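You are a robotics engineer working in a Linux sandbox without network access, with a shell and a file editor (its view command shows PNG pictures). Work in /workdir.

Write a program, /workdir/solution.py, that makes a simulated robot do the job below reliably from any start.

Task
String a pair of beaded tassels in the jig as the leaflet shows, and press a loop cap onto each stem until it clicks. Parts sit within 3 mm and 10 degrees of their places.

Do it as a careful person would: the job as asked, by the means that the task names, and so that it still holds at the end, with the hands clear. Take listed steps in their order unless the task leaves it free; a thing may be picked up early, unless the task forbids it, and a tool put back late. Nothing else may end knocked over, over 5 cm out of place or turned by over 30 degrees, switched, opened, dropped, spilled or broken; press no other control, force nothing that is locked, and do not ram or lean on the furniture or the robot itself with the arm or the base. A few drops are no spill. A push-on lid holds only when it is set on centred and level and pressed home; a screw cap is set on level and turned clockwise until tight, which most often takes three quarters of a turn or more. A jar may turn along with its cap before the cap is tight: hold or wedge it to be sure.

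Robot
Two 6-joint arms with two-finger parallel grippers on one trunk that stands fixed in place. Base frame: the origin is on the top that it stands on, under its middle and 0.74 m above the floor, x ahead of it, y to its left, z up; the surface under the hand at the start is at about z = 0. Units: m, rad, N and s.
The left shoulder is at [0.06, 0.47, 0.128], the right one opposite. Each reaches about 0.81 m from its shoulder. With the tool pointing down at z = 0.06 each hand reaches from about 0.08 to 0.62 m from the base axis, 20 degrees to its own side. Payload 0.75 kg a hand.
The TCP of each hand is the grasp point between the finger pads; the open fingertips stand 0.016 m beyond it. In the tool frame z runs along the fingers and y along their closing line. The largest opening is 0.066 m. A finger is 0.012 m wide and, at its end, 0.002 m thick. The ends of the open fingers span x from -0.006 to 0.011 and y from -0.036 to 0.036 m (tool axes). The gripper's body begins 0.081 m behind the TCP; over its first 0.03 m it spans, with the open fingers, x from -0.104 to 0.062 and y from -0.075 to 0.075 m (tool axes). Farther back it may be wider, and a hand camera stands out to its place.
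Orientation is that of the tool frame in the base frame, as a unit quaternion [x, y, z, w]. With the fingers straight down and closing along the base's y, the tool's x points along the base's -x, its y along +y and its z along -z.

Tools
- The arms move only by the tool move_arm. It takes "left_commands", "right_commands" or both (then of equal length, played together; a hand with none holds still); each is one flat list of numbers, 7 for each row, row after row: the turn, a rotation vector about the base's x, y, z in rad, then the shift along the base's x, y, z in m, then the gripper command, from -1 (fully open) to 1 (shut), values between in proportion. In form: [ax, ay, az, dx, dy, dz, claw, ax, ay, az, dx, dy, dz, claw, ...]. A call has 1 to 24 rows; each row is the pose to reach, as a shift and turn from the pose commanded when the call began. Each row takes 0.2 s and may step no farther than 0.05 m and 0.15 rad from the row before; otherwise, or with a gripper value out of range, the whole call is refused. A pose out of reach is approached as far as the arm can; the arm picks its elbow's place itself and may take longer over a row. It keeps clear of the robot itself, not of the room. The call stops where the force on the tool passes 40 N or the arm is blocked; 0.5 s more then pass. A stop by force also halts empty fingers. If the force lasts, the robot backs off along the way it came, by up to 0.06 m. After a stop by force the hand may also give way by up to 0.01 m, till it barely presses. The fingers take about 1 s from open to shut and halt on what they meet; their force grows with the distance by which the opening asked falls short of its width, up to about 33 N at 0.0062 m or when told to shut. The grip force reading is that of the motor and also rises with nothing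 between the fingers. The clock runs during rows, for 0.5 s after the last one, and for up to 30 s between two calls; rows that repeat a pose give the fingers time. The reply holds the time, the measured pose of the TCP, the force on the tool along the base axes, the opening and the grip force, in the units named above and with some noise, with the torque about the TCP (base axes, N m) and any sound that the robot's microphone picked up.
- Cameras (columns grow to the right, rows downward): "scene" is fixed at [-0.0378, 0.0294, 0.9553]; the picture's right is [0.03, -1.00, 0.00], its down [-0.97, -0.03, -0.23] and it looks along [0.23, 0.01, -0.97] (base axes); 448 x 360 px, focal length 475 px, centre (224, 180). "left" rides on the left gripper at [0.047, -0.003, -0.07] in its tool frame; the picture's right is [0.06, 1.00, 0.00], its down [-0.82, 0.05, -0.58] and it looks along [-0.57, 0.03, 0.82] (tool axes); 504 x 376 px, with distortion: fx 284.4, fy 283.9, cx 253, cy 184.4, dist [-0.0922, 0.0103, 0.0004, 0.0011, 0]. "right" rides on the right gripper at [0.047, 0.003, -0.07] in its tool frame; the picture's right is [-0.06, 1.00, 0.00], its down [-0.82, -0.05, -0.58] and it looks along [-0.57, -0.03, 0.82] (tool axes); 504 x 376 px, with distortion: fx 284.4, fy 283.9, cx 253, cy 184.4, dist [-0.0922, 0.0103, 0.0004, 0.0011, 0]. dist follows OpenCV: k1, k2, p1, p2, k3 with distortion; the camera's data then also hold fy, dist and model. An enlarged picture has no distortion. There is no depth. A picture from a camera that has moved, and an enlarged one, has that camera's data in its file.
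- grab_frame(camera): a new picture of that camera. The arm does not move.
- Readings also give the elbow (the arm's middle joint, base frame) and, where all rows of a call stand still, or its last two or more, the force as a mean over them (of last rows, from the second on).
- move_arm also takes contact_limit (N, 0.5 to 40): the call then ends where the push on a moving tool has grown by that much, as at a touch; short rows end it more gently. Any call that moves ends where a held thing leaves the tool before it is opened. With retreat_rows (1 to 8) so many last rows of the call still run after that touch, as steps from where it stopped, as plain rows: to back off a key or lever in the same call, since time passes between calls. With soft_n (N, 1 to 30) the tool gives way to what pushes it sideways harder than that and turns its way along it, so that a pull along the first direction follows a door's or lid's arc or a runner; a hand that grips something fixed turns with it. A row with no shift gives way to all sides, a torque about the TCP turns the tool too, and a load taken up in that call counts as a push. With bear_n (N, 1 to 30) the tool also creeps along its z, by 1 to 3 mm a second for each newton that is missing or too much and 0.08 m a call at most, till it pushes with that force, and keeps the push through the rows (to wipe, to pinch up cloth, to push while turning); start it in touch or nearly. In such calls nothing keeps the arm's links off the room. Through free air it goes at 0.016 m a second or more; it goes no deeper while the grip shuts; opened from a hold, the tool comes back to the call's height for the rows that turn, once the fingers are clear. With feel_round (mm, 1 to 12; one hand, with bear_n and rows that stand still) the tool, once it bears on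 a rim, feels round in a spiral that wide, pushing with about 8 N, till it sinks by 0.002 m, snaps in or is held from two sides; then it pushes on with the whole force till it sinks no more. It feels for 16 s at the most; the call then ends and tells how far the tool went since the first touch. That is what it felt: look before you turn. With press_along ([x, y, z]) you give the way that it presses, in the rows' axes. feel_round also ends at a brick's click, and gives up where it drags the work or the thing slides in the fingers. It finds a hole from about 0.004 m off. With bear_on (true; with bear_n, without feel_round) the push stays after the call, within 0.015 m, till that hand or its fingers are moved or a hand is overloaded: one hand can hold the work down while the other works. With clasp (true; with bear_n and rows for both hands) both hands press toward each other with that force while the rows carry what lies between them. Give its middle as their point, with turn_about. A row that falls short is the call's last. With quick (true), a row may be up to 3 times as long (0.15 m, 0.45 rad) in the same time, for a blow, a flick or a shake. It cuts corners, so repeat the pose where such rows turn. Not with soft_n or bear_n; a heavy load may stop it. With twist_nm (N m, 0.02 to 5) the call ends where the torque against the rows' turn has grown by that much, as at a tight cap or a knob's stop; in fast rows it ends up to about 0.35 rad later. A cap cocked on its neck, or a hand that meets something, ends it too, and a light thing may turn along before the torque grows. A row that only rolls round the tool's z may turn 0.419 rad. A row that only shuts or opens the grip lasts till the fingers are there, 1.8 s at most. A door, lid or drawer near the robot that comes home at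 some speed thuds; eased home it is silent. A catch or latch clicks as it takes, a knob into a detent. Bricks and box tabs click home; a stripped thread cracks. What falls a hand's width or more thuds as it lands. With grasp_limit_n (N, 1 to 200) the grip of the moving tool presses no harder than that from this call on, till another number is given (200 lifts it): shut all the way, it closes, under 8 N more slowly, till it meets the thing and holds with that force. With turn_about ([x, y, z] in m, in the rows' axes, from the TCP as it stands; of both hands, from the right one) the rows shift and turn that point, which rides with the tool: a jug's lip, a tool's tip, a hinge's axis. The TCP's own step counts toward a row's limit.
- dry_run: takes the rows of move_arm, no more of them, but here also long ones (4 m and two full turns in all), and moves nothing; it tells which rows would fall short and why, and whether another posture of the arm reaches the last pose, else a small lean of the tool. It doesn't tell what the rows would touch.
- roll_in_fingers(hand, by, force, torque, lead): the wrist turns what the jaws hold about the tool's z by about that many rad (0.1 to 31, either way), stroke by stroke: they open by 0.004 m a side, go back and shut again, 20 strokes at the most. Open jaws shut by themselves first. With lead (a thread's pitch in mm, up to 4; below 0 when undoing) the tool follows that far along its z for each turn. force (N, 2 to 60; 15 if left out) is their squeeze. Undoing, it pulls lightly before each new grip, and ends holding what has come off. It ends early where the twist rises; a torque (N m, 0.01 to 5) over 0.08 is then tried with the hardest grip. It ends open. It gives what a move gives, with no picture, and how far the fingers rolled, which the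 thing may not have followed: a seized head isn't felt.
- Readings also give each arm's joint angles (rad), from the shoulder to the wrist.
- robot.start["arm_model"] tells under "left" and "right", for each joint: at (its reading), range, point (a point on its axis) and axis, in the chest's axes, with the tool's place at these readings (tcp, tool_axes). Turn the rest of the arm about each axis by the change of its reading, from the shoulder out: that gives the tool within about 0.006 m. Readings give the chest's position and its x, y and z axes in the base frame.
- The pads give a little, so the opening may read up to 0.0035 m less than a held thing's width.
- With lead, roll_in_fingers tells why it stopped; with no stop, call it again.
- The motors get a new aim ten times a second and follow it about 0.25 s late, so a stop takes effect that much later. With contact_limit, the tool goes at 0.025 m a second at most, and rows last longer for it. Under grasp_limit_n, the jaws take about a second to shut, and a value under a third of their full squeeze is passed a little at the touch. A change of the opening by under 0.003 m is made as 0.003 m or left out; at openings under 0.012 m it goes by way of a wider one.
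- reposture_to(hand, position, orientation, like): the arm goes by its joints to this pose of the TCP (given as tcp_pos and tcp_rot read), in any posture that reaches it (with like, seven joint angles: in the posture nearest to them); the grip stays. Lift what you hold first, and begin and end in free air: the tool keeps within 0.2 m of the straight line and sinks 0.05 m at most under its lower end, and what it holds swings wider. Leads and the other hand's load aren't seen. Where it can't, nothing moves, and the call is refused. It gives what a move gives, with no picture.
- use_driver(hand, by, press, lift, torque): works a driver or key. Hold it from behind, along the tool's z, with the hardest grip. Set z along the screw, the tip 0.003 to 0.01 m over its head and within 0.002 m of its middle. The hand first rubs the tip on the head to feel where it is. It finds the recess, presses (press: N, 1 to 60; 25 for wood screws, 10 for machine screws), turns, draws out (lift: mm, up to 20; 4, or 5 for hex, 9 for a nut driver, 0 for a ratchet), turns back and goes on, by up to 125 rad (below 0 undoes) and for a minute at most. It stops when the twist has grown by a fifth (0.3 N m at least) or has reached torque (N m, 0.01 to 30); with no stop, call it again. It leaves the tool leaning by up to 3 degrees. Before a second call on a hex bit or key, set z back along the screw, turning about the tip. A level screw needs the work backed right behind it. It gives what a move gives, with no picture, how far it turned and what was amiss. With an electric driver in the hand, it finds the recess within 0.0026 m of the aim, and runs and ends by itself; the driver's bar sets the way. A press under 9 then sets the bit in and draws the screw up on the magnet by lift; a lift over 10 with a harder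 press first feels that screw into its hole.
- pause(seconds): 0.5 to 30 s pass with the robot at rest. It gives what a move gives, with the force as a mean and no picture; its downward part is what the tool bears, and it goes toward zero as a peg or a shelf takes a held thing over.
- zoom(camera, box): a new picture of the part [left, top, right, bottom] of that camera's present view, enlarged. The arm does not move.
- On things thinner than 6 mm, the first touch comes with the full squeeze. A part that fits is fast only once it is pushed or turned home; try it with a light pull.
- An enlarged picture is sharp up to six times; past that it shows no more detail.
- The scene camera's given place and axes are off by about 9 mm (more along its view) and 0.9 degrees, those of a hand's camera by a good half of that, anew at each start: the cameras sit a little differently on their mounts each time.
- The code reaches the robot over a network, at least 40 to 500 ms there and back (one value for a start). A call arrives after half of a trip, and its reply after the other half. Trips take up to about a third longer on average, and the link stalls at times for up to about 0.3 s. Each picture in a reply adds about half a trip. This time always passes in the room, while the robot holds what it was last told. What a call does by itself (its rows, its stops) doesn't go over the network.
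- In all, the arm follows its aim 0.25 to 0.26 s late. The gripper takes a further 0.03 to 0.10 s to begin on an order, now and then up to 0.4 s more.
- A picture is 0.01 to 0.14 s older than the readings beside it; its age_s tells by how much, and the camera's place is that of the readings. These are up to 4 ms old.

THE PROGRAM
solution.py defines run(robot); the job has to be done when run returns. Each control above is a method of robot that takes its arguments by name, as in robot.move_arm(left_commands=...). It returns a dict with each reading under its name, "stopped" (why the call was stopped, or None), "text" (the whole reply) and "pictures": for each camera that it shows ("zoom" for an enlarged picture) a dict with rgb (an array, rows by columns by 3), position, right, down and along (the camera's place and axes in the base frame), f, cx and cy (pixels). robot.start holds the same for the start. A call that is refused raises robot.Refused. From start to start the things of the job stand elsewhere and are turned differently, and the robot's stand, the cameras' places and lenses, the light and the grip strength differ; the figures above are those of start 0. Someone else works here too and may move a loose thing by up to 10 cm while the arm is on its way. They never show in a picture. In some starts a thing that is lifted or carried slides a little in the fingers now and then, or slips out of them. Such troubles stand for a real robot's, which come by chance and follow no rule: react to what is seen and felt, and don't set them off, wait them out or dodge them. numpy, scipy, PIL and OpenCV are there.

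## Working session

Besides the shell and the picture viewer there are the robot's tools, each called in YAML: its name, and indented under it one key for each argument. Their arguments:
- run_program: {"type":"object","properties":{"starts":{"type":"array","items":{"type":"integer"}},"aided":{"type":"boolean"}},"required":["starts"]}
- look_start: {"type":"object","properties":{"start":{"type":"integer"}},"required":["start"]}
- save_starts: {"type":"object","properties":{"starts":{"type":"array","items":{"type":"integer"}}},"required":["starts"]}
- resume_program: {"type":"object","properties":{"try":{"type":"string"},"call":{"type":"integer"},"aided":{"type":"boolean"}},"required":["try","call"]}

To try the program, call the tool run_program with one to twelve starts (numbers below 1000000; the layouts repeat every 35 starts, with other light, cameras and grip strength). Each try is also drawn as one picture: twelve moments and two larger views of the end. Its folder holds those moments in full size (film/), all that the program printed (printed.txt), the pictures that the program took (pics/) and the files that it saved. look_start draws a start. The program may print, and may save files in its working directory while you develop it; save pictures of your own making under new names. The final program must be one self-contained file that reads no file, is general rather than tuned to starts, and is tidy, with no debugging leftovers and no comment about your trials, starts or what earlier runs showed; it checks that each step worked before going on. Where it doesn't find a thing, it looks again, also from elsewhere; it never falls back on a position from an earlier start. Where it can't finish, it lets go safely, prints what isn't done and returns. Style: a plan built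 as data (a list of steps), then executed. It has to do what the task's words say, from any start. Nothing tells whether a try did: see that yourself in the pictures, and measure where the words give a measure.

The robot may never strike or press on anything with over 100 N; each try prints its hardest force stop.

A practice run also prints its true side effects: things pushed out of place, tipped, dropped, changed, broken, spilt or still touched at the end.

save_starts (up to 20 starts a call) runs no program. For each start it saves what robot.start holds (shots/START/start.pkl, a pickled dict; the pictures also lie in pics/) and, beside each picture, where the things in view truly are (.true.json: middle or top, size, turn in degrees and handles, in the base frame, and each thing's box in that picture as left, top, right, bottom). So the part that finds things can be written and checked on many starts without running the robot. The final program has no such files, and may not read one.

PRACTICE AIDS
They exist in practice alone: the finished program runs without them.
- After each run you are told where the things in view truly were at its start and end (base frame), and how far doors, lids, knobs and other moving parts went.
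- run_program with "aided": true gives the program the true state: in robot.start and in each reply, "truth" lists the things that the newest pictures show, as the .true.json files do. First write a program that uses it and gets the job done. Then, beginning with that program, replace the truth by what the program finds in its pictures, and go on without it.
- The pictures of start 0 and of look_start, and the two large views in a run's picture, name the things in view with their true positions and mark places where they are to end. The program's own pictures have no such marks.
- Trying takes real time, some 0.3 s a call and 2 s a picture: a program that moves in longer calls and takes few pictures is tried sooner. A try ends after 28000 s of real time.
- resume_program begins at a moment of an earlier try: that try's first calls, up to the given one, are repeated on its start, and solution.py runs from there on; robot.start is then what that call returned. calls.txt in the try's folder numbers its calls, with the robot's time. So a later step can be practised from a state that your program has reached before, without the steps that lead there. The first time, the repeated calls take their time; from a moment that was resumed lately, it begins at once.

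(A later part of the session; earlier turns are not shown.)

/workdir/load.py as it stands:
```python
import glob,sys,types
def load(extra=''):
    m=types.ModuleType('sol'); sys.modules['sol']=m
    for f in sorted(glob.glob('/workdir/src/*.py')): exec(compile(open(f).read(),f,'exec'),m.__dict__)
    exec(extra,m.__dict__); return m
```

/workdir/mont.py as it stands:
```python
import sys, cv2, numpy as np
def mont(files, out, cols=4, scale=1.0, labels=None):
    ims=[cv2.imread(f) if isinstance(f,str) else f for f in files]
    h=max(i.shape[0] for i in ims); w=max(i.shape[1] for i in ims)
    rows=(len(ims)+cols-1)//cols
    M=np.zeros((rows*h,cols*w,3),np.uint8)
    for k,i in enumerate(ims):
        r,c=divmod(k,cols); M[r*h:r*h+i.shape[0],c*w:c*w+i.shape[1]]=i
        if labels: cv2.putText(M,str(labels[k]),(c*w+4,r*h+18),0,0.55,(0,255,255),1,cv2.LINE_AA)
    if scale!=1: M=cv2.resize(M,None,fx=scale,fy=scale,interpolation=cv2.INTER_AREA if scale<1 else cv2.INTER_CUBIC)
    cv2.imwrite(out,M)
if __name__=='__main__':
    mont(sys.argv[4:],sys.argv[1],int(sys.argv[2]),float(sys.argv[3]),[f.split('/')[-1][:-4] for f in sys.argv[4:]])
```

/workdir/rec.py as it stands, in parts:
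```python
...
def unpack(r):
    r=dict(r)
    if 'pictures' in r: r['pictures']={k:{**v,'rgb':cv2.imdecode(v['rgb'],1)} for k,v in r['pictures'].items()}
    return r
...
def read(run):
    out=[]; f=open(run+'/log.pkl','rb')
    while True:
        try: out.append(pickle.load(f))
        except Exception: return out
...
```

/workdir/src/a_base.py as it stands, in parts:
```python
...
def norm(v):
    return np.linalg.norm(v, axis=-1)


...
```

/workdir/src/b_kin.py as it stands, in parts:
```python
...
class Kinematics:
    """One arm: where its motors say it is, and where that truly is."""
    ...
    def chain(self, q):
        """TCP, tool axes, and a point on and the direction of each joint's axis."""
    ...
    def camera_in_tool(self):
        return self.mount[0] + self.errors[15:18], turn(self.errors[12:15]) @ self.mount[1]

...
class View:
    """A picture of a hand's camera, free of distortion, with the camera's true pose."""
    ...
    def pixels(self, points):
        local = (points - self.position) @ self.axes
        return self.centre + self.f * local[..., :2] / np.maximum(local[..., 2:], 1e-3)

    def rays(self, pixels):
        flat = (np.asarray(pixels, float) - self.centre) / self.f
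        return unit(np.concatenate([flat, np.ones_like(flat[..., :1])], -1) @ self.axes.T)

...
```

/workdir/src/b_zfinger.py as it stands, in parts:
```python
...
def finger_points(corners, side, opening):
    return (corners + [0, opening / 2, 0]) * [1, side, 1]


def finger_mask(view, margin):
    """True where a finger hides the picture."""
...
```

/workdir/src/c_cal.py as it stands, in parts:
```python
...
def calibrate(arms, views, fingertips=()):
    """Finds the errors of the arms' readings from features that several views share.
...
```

View /workdir/tmp/m1.png

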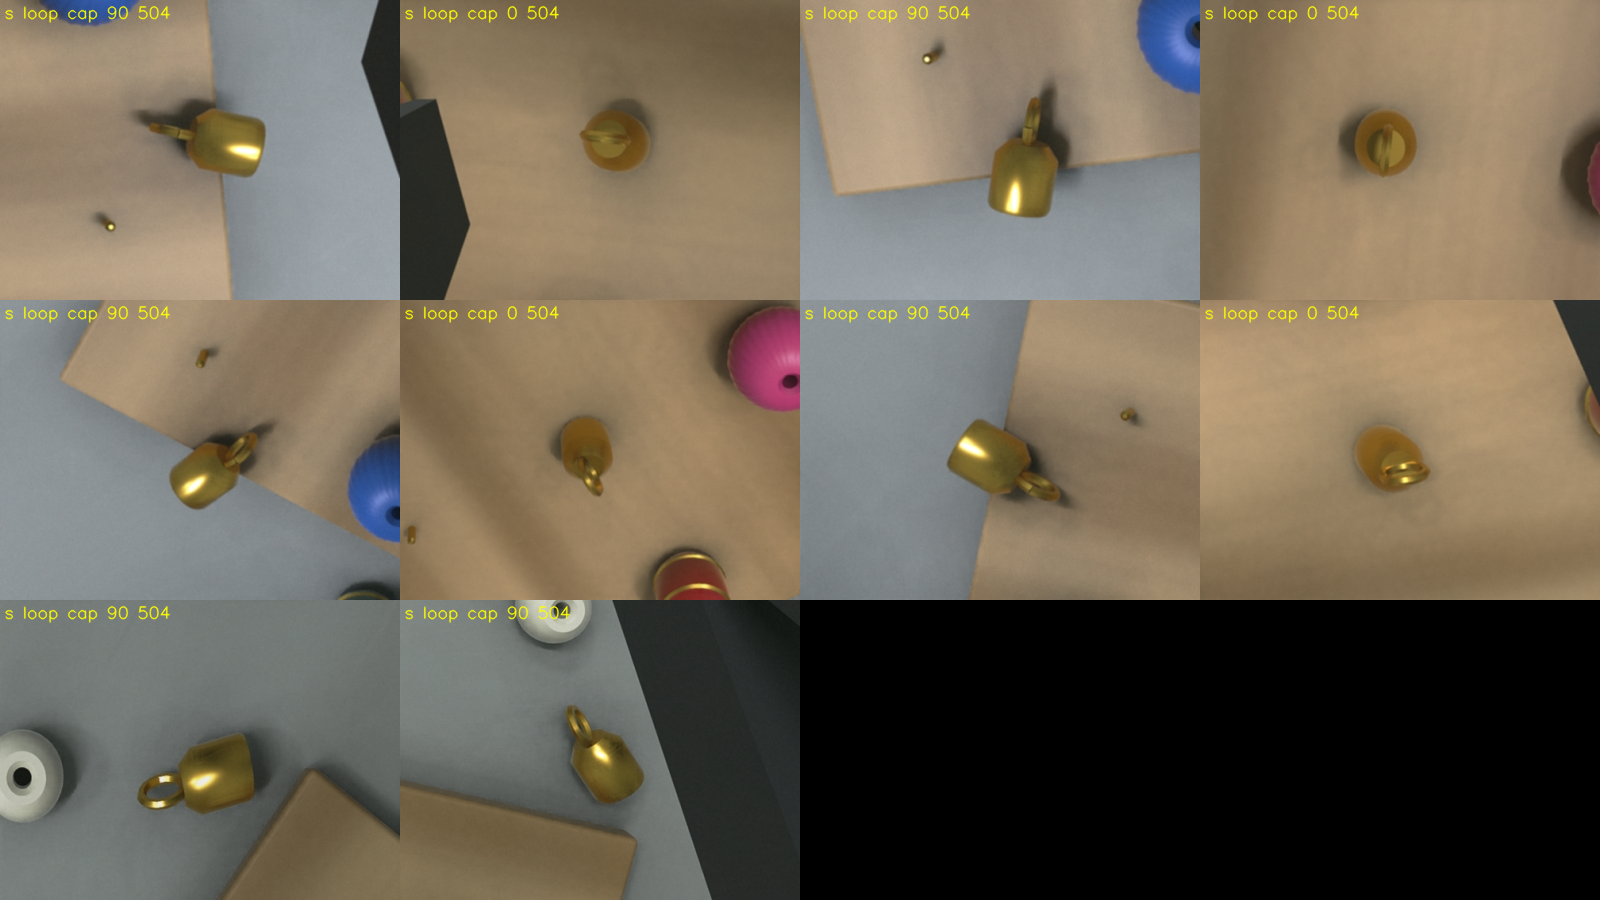

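View /workdir/tmp/m2.png

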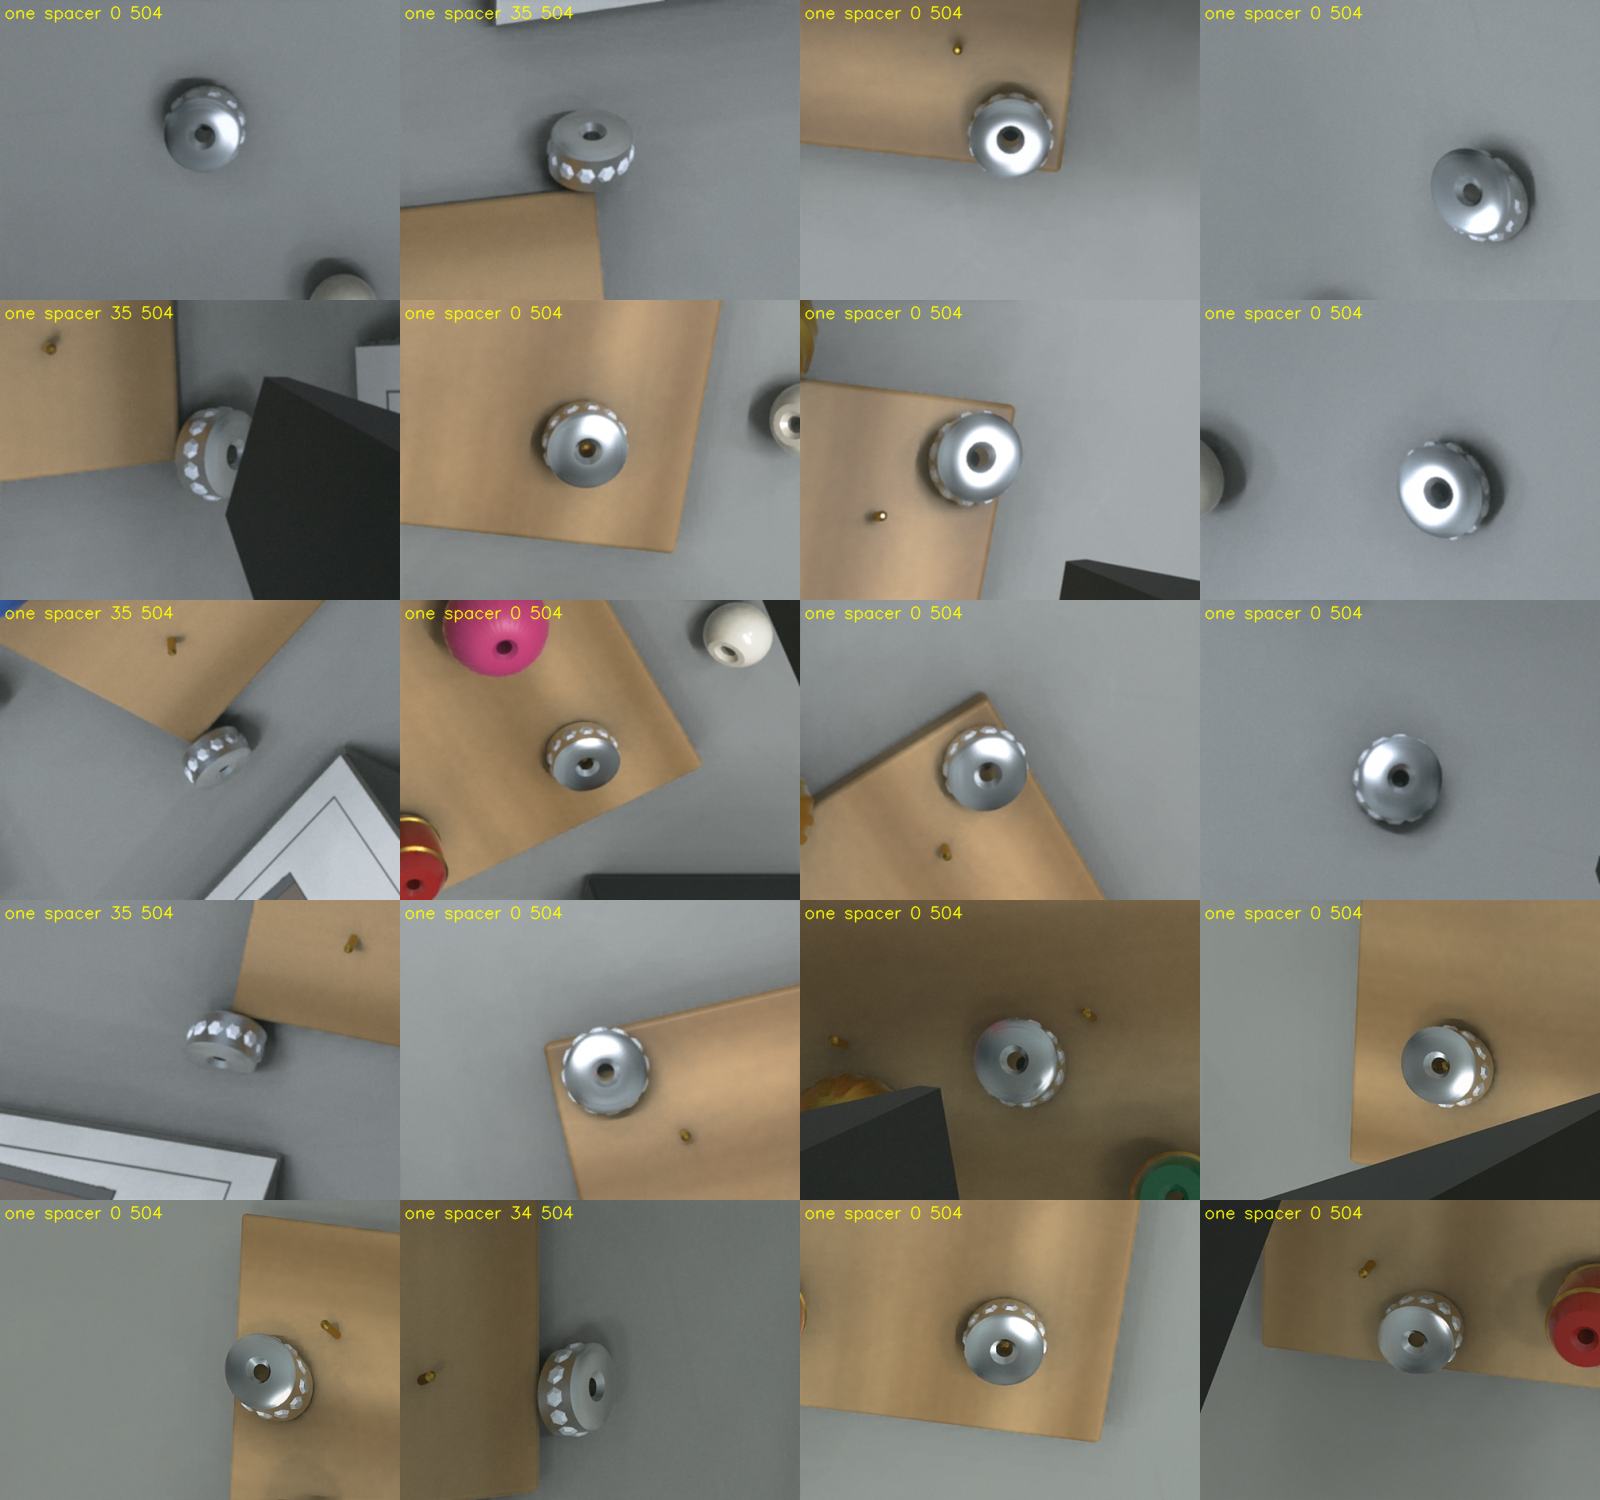

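```bash
cd /workdir; cat > t_shots.py <<'E'
import sys,pickle,cv2,numpy as np
from load import load
S=load()
from mont import mont
ims=[];lab=[]
D=[pickle.load(open(f'runs/{r}/data.pkl','rb')) for r in sys.argv[3:]]
n=int(sys.argv[2])
for name in sys.argv[1].split(','):
    c=[]
    for views,P,truth,shots,fing in D:
        if name=='fing': c+=[(h,v) for h,v in fing]
        c+=[(f"{t['name'][-10:]} {t['tilt']}",v) for t,v,h in shots if name in t['name']]
    for k in np.unique(np.linspace(0,len(c)-1,n).astype(int)):
        l,v=c[k]; s=400/v.rgb.shape[1]
        ims.append(cv2.resize(v.rgb[...,::-1],None,fx=s,fy=s,interpolation=cv2.INTER_AREA)); lab.append(l)
mont(ims[:20],'tmp/m.png',4,1,lab)
E
python3 t_shots.py 'bell,pearl,green,pink silk' 4 009_start1 009_start15; cp tmp/m.png tmp/m1.png; python3 t_shots.py 'pink tassel,jig,fing' 4 009_start1 009_start15; cp tmp/m.png tmp/m2.png
```

```text
(no output)
```

View /workdir/tmp/m1.png

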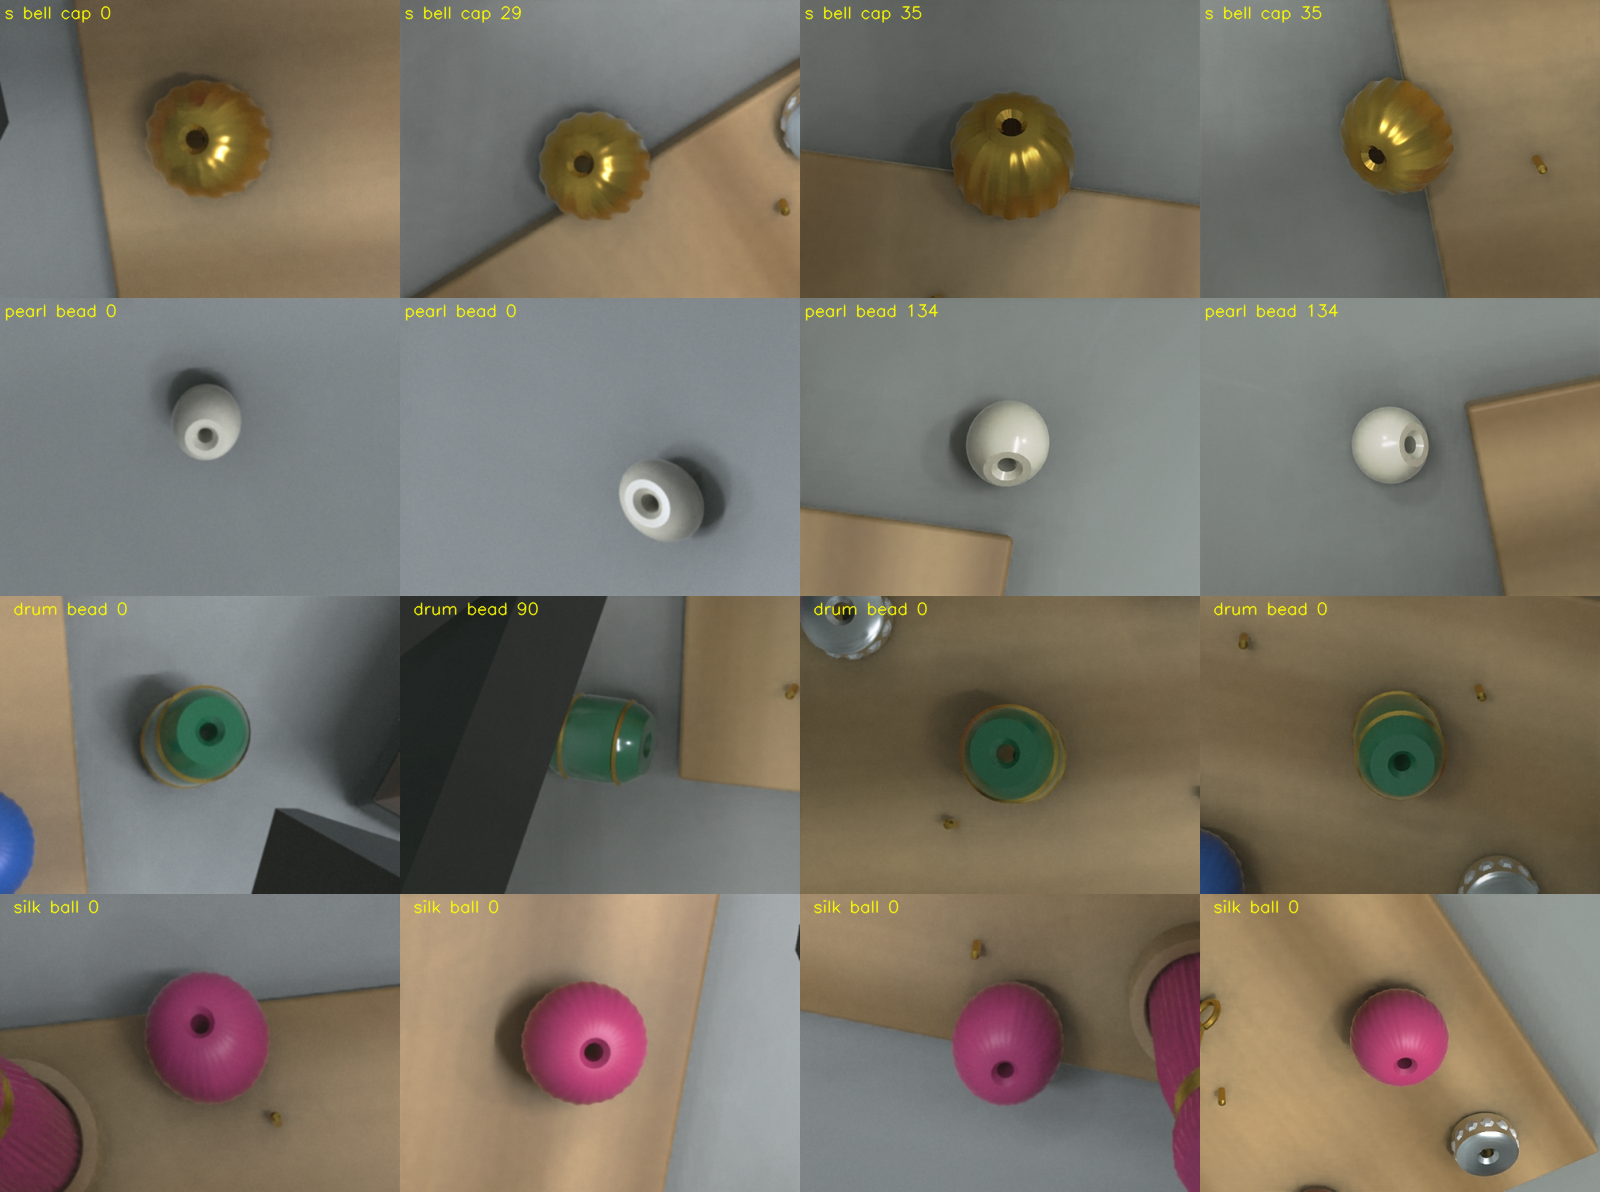

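View /workdir/tmp/m2.png

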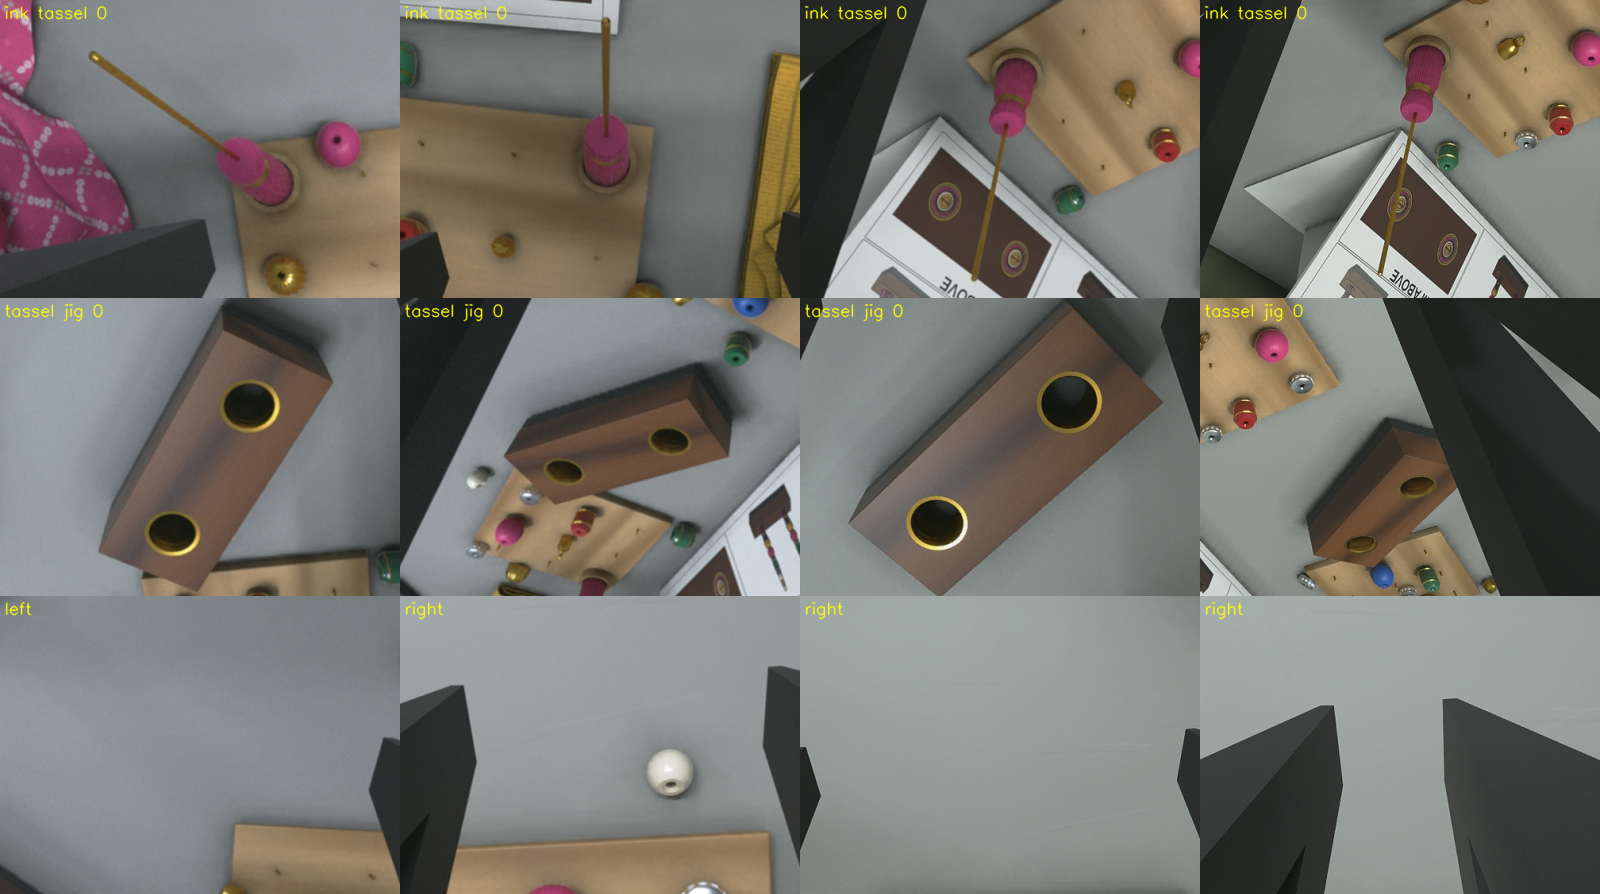

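```bash
cd /workdir; cat > sv.py <<'E'
"""dev: survey views of a logged run"""
from load import load
S=load(); from sol import *
import rec,pickle,os
np.set_printoptions(precision=2,suppress=True,linewidth=200)
def survey_views(run,n=24):
    L=rec.read('runs/'+run); start=rec.unpack(L[0][2]); K={h:Kinematics(start,h) for h in HANDS}; views=[]; last=start; truth={}
    for name,kw,r in L:
        for t in r.get('truth',[]): truth.setdefault((t['name'],tuple(t['centre'])),t)
        if 'left_opening' in r: last=r
        if name=='grab_frame' and len(views)<n:
            h=kw['camera']; views.append(View(rec.unpack(r)['pictures'][h],K[h],np.array(last[h+'_joint angles'])[JOINTS],last[h+'_opening']))
    return K,views,list(truth.values())
E
cat > t_fing.py <<'E'
from sv import *
from mont import mont
ims=[]
for run in ['009_start1','009_start15','008_start22','008_start3']:
    K,views,T=survey_views(run); P,ag=calibrate(list(K.values()),views)
    for h in HANDS:
        V=[v for v in views if v.kinematics is K[h]]
        g=np.percentile([v.rgb.mean(2) for v in V],85,axis=0).astype(np.float32)
        G=cv2.resize(g,None,fx=4,fy=4,interpolation=cv2.INTER_CUBIC)
        v=V[0]; tips=[]
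        for side in (-1,1):
            u=v.pixels(v.tcp+v.tool@finger_points(FINGER[1],side,v.opening))*4
            x0,y0=(u-[120,140]).astype(int); p=G[y0:y0+280,x0:x0+240]
            th=(np.percentile(p,5)+np.percentile(p,90))/2
            ys,xs=np.nonzero(p<th); k=np.argmax(-side*xs*0.6-ys); tips.append((np.array([xs[k]+x0,ys[k]+y0])+.5)/4-.5)
        r=v.rays(tips)@v.tool; c=K[h].camera_in_tool()[0]
        # both tips at the same distance along the axis, opening apart
        d=r/(r@(v.tool.T@v.axes[:,2]))[:,None]; s=v.opening/norm(d[0]-d[1]); p=c+s*d
        print(run,h,p.mean(0)*1e3,'dir',(p[1]-p[0])/v.opening*57.3,'mount',K[h].errors[15:18]*1e3,K[h].errors[12:15]*57.3,round(v.opening*1e3,2))
        ims.append(cv2.cvtColor(g.astype(np.uint8),cv2.COLOR_GRAY2BGR))
mont(ims[:4],'tmp/m.png',4,0.7)
E
python3 t_fing.py
```

```text
009_start1 left [ 7.71  0.03 14.97] dir [ 0.86 57.27 -1.77] mount [-6.45  4.81  9.59] [ 0.13 -0.04 -0.06] 66.0
009_start1 right [ 8.19  0.34 15.25] dir [-0.71 57.26  1.9 ] mount [-3.93 -0.95 -0.98] [0.05 0.41 0.03] 66.0
009_start15 left [ 8.74 -1.87 15.3 ] dir [ 0.7  57.26 -1.97] mount [-1.56  1.35  0.22] [-0.01  0.17 -0.06] 66.1
009_start15 right [ 9.23  1.06 15.42] dir [-1.13 57.25  2.15] mount [-3.04  2.53  4.99] [ 0.55  0.07 -0.01] 66.1
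008_start22 left [ 7.8  -1.27 14.75] dir [ 0.81 57.26 -2.02] mount [ 4.86  2.02 -1.77] [-0.12  0.24  0.  ] 66.0
008_start22 right [ 8.97 -0.42 14.96] dir [-0.38 57.27  1.92] mount [-0.83  3.9  -1.18] [-0.17  0.22  0.01] 66.0
008_start3 left [ 9.98  0.2  15.02] dir [ 1.08 57.26 -1.89] mount [-0.52  0.9   4.37] [-0.2   0.09  0.04] 66.0
008_start3 right [ 7.55  0.9  17.  ] dir [-0.45 57.26  2.18] mount [-4.05  3.46 -1.71] [ 0.22 -0.02 -0.11] 66.0
```

View /workdir/tmp/m.png

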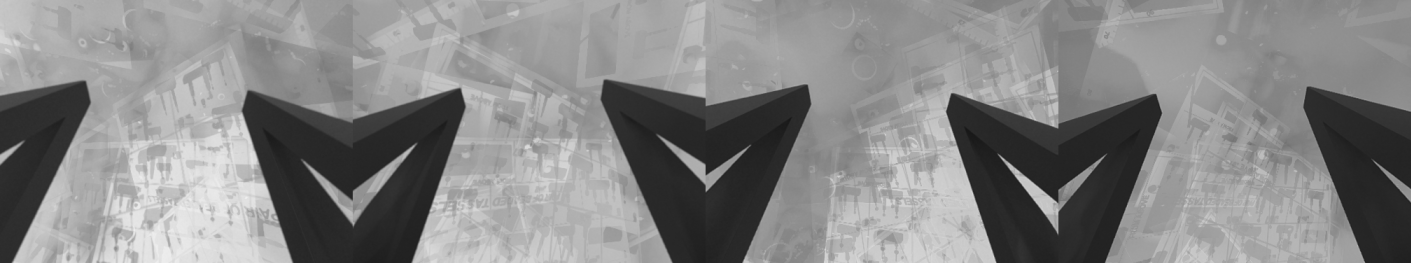

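```bash
cd /workdir; cat > t_fing.py <<'E'
from sv import *
from mont import mont
def fingertips(V):
    g=np.percentile([v.rgb.mean(2) for v in V],85,axis=0).astype(np.float32); v=V[0]; out=[]
    for side in (-1,1):
        tip=finger_points(FINGER[1],side,v.opening)
        c=np.round(v.pixels(v.tcp+v.tool@tip)).astype(int)-40; p=g[c[1]:c[1]+80,c[0]:c[0]+80]
        ys,xs=np.nonzero(p<(np.percentile(p,2)+np.percentile(p,90))/2); k=np.argmax(-side*xs*0.6-ys)
        u=cv2.cornerSubPix(g,np.float32([[c+[xs[k],ys[k]]]]),(7,7),(-1,-1),(3,30,0.01))[0,0]
        out.append((v,tip,u))
    return out
ims=[]
for run in ['009_start1','009_start15','008_start22','008_start3']:
    K,views,T=survey_views(run); P,ag=calibrate(list(K.values()),views)
    for h in HANDS:
        V=[v for v in views if v.kinematics is K[h]]; F=fingertips(V); v=V[0]
        r=v.rays([f[2] for f in F])@v.tool; c=K[h].camera_in_tool()[0]
        s=np.linalg.lstsq(np.c_[-r[0],r[1]],[0,v.opening,0],rcond=None)[0]; p=c+s[:,None]*r
        print(run,h,p.mean(0)*1e3,'dir',(p[1]-p[0])/v.opening*57.3)
    xs=np.arange(0.5,-0.05,-0.001); ys=np.arange(0.5,-0.5,-0.001)
    low=P[(np.abs(P[:,2])<0.03)&(P[:,0]<.42)&(np.abs(P[:,1])<.45)]; print(np.histogram(low[:,2]*1e3,np.arange(-10,30,2))[0])
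    G=np.stack(np.meshgrid(xs,ys,[0.012],indexing='ij'),-1)[:,:,0]
    st=[]
    for v in views:
        u=v.pixels(G).astype(np.float32); ok=cv2.remap((~finger_mask(v,4*MM)).astype(np.uint8),u[...,0],u[...,1],0)&(norm(G-v.position)<0.45)
        im=cv2.remap(v.rgb,u[...,0],u[...,1],1).astype(np.float32); im[ok==0]=np.nan; st.append(im)
    M=np.nan_to_num(np.nanmedian(st,0)).astype(np.uint8); ims.append(M[...,::-1])
mont(ims,'tmp/m.png',2,0.9)
E
python3 t_fing.py 2>&1 | grep -v -i warn
```

```text
  M=np.nan_to_num(np.nanmedian(st,0)).astype(np.uint8); ims.append(M[...,::-1])
009_start1 left [ 7.62  0.38 15.37] dir [-0.03 57.3  -0.01]
009_start1 right [ 8.36 -0.03 15.6 ] dir [ 0.1  57.3   0.04]
[ 0  0  0  0  2  6 12  2 13 31 24 38 59 45  9  6  7  4  4]
009_start15 left [ 9.   -1.48 15.29] dir [-0.12 57.3  -0.05]
009_start15 right [ 9.53  0.48 15.31] dir [-0.18 57.3  -0.08]
[ 0  0  0  0  0  1  2  4  9 14 16 11 12 22  8  0  2  4  1]
008_start22 left [ 7.93 -0.84 15.  ] dir [-0.16 57.3  -0.08]
008_start22 right [ 9.2  -0.8  14.95] dir [ 0.35 57.3   0.15]
[ 0  0  0  0  1  1  4  8 13 15 12 19 20 19  7  6  5  1  0]
008_start3 left [10.2   0.76 14.97] dir [ 0.26 57.3   0.12]
008_start3 right [ 7.69  0.42 17.26] dir [ 0.29 57.3   0.11]
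[ 0  0  0  1 14 25 14 16 27 27 21 34 39  7 10  2  3  1  5]
```

View /workdir/tmp/m.png

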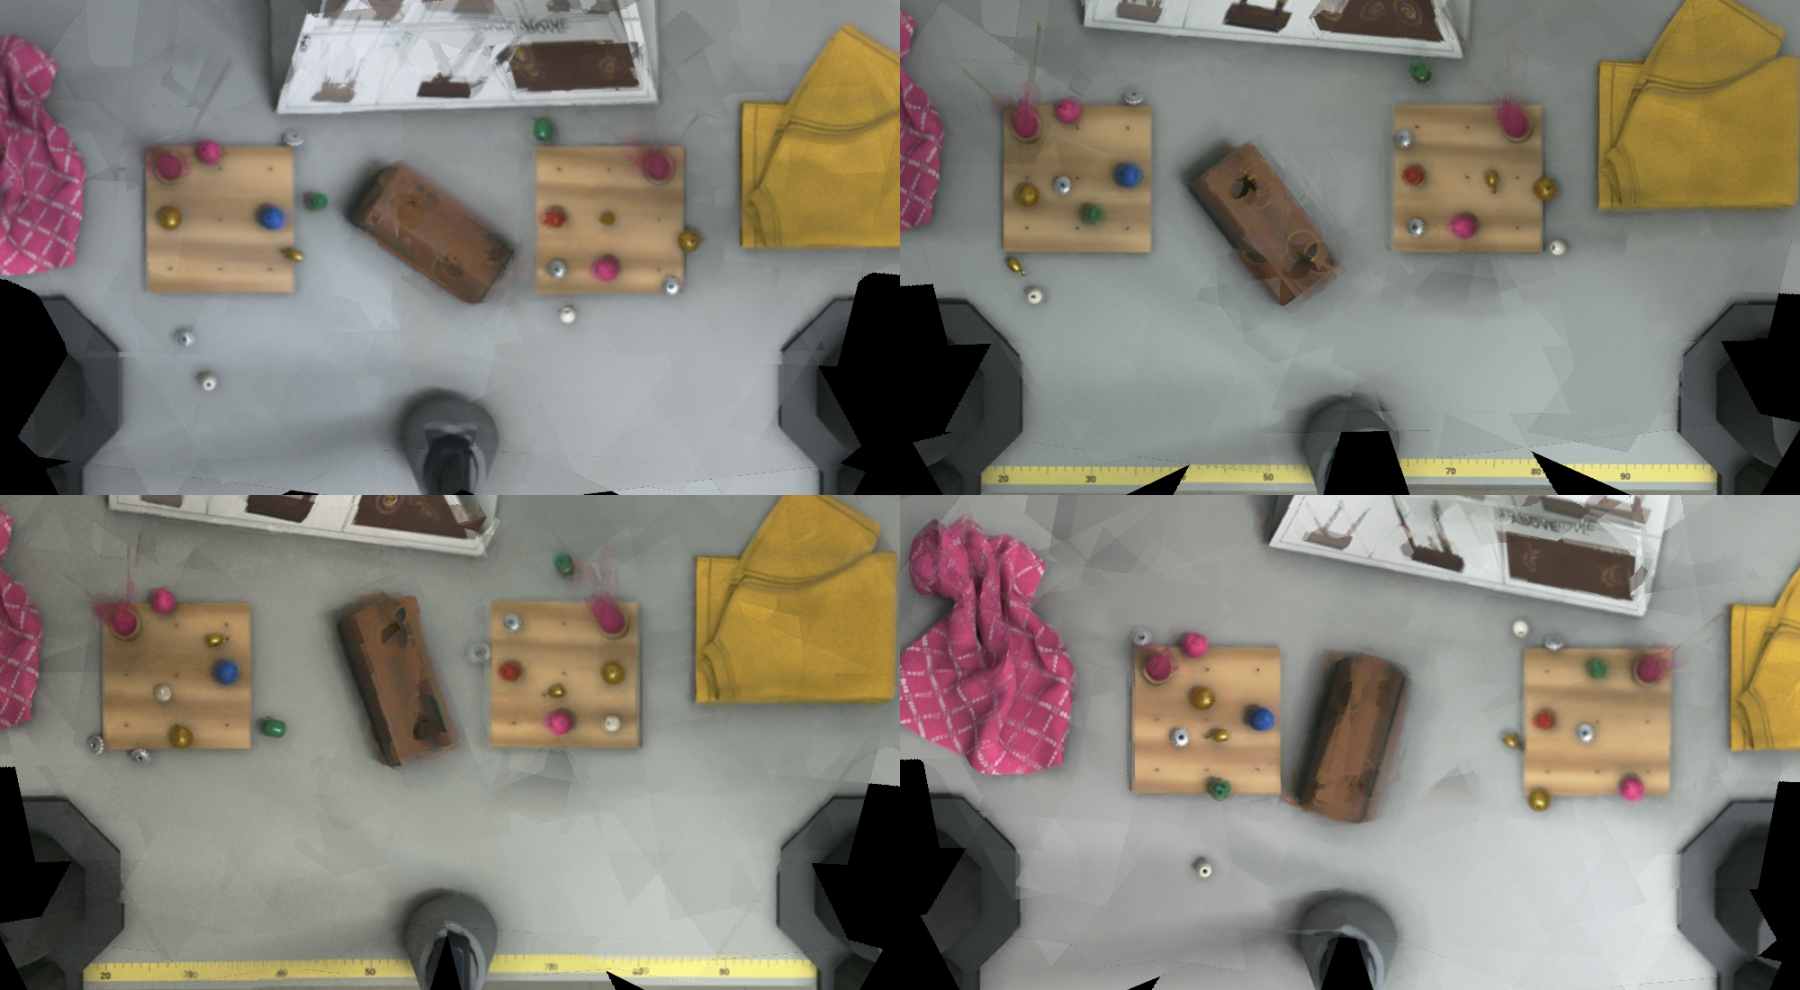

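```bash
cd /workdir; python3 - <<'E'
from sv import *
np.set_printoptions(precision=4)
for run in ['009_start1','008_start3']:
    K,views,T=survey_views(run,2)
    for h in HANDS:
        k=K[h]; tcp,tool,p,a=k.chain(np.zeros(6)); print(h,tcp,tool.ravel()); 
        if h=='left': print(np.c_[p,a,k.limits])
import pickle
for i in range(0,35,5):
    s=pickle.load(open(f'shots/{i}/start.pkl','rb')); k=Kinematics(s,'left'); print(k.shoulder, s['chest position'], Kinematics(s,'right').shoulder)
for t in T: print(t)
E
```

```text
left [0.1195 0.4699 0.9275] [ 1.      0.0008 -0.0008 -0.0008  1.      0.      0.0008 -0.      1.    ]
[[ 0.0601  0.4699  0.0798  0.      0.     -1.     -3.0543  3.0543]
 [ 0.0601  0.4699  0.1278  0.      1.      0.     -1.8151  1.2217]
 [ 0.1197  0.4699  0.4278  0.      1.      0.      0.0349  3.1067]
 [ 0.1196  0.4699  0.6278  0.0001  0.     -1.     -3.0543  3.0543]
 [ 0.1196  0.4699  0.7278  0.0001  1.     -0.     -1.8326  2.1991]
 [ 0.1196  0.4699  0.8325  0.      0.     -1.     -3.0543  3.0543]]
right [ 0.1196 -0.4701  0.9275] [ 1.     -0.0006 -0.0008  0.0006  1.      0.0001  0.0008 -0.0001  1.    ]
left [0.1197 0.4699 0.9278] [ 1.      0.0007 -0.0008 -0.0007  1.      0.0001  0.0008 -0.0001  1.    ]
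[[ 0.0602  0.4699  0.08    0.      0.     -1.     -3.0543  3.0543]
 [ 0.0602  0.4699  0.128   0.0001  1.      0.     -1.8151  1.2217]
 [ 0.1197  0.4699  0.4281  0.0001  1.     -0.      0.0349  3.1067]
 [ 0.1198  0.4699  0.6281  0.     -0.     -1.     -3.0543  3.0543]
 [ 0.1198  0.4699  0.7281  0.      1.     -0.     -1.8326  2.1991]
 [ 0.1198  0.4699  0.8328  0.     -0.0001 -1.     -3.0543  3.0543]]
right [ 0.1197 -0.47    0.9278] [ 1.     -0.0007 -0.0008  0.0007  1.      0.      0.0008 -0.      1.    ]
[0.0599 0.47   0.1282] [-0.0001, 0.0, 0.1282] [ 0.0599 -0.47    0.1282]
[0.0598 0.4701 0.128 ] [-0.0, 0.0001, 0.128] [ 0.0602 -0.4699  0.128 ]
[0.0597 0.4699 0.1279] [-0.0001, -0.0001, 0.1279] [ 0.0601 -0.4701  0.1279]
[0.0601 0.47   0.1281] [0.0001, -0.0, 0.1281] [ 0.0601 -0.47    0.1281]
[0.0602 0.4701 0.1281] [0.0002, 0.0001, 0.1281] [ 0.0602 -0.4699  0.1281]
[0.0598 0.4701 0.128 ] [-0.0, 0.0001, 0.128] [ 0.0602 -0.4699  0.128 ]
[0.0601 0.4701 0.1279] [0.0001, 0.0001, 0.1279] [ 0.0601 -0.4699  0.1279]
{'name': 'tassel jig', 'centre': [0.23, -0.002, 0.021], 'size': [0.17, 0.07, 0.042], 'yaw': 164.0, 'tilt': 0, 'foot_top_z': [0.0, 0.042]}
{'name': 'pink tassel', 'centre': [0.309, 0.211, 0.09], 'size': [0.026, 0.026, 0.164], 'yaw': 90.0, 'tilt': 0, 'foot_top_z': [0.008, 0.172]}
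{'name': 'brass bell cap', 'centre': [0.276, 0.161, 0.016], 'size': [0.025, 0.025, 0.016], 'yaw': -79.0, 'tilt': 0, 'foot_top_z': [0.008, 0.024]}
{'name': 'pink silk ball', 'centre': [0.333, 0.171, 0.02], 'size': [0.026, 0.026, 0.023], 'yaw': -174.0, 'tilt': 0, 'foot_top_z': [0.008, 0.031]}
{'name': 'stone spacer', 'centre': [0.233, 0.186, 0.013], 'size': [0.018, 0.018, 0.009], 'yaw': 120.0, 'tilt': 0, 'foot_top_z': [0.008, 0.017]}
{'name': 'green drum bead', 'centre': [0.175, 0.143, 0.019], 'size': [0.02, 0.02, 0.022], 'yaw': 129.0, 'tilt': 0, 'foot_top_z': [0.008, 0.03]}
{'name': 'stone spacer', 'centre': [0.346, 0.229, 0.005], 'size': [0.018, 0.018, 0.009], 'yaw': -82.0, 'tilt': 0, 'foot_top_z': [0.0, 0.009]}
{'name': 'pearl bead', 'centre': [0.085, 0.159, 0.007], 'size': [0.017, 0.017, 0.014], 'yaw': -75.0, 'tilt': 0, 'foot_top_z': [0.0, 0.014]}
{'name': 'pink tassel', 'centre': [0.309, -0.331, 0.09], 'size': [0.026, 0.026, 0.164], 'yaw': 90.0, 'tilt': 0, 'foot_top_z': [0.008, 0.172]}
{'name': 'brass bell cap', 'centre': [0.163, -0.211, 0.013], 'size': [0.025, 0.025, 0.016], 'yaw': -132.0, 'tilt': 32, 'foot_top_z': [-0.003, 0.029]}
{'name': 'pink silk ball', 'centre': [0.179, -0.313, 0.02], 'size': [0.026, 0.026, 0.023], 'yaw': -50.0, 'tilt': 0, 'foot_top_z': [0.008, 0.031]}
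{'name': 'stone spacer', 'centre': [0.24, -0.262, 0.013], 'size': [0.018, 0.018, 0.009], 'yaw': -98.0, 'tilt': 0, 'foot_top_z': [0.008, 0.017]}
{'name': 'green drum bead', 'centre': [0.309, -0.275, 0.019], 'size': [0.02, 0.02, 0.022], 'yaw': 90.0, 'tilt': 0, 'foot_top_z': [0.008, 0.03]}
{'name': 'stone spacer', 'centre': [0.341, -0.227, 0.009], 'size': [0.018, 0.018, 0.009], 'yaw': 146.0, 'tilt': 47, 'foot_top_z': [-0.003, 0.021]}
{'name': 'pearl bead', 'centre': [0.357, -0.189, 0.008], 'size': [0.017, 0.017, 0.014], 'yaw': 122.0, 'tilt': 114, 'foot_top_z': [-0.005, 0.022]}
{'name': 'brass loop cap', 'centre': [0.234, 0.147, 0.015], 'size': [0.013, 0.013, 0.024], 'yaw': 96.0, 'tilt': 90, 'foot_top_z': [0.008, 0.021]}
{'name': 'brass loop cap', 'centre': [0.228, -0.181, 0.007], 'size': [0.013, 0.013, 0.024], 'yaw': -130.0, 'tilt': 90, 'foot_top_z': [0.0, 0.013]}
```

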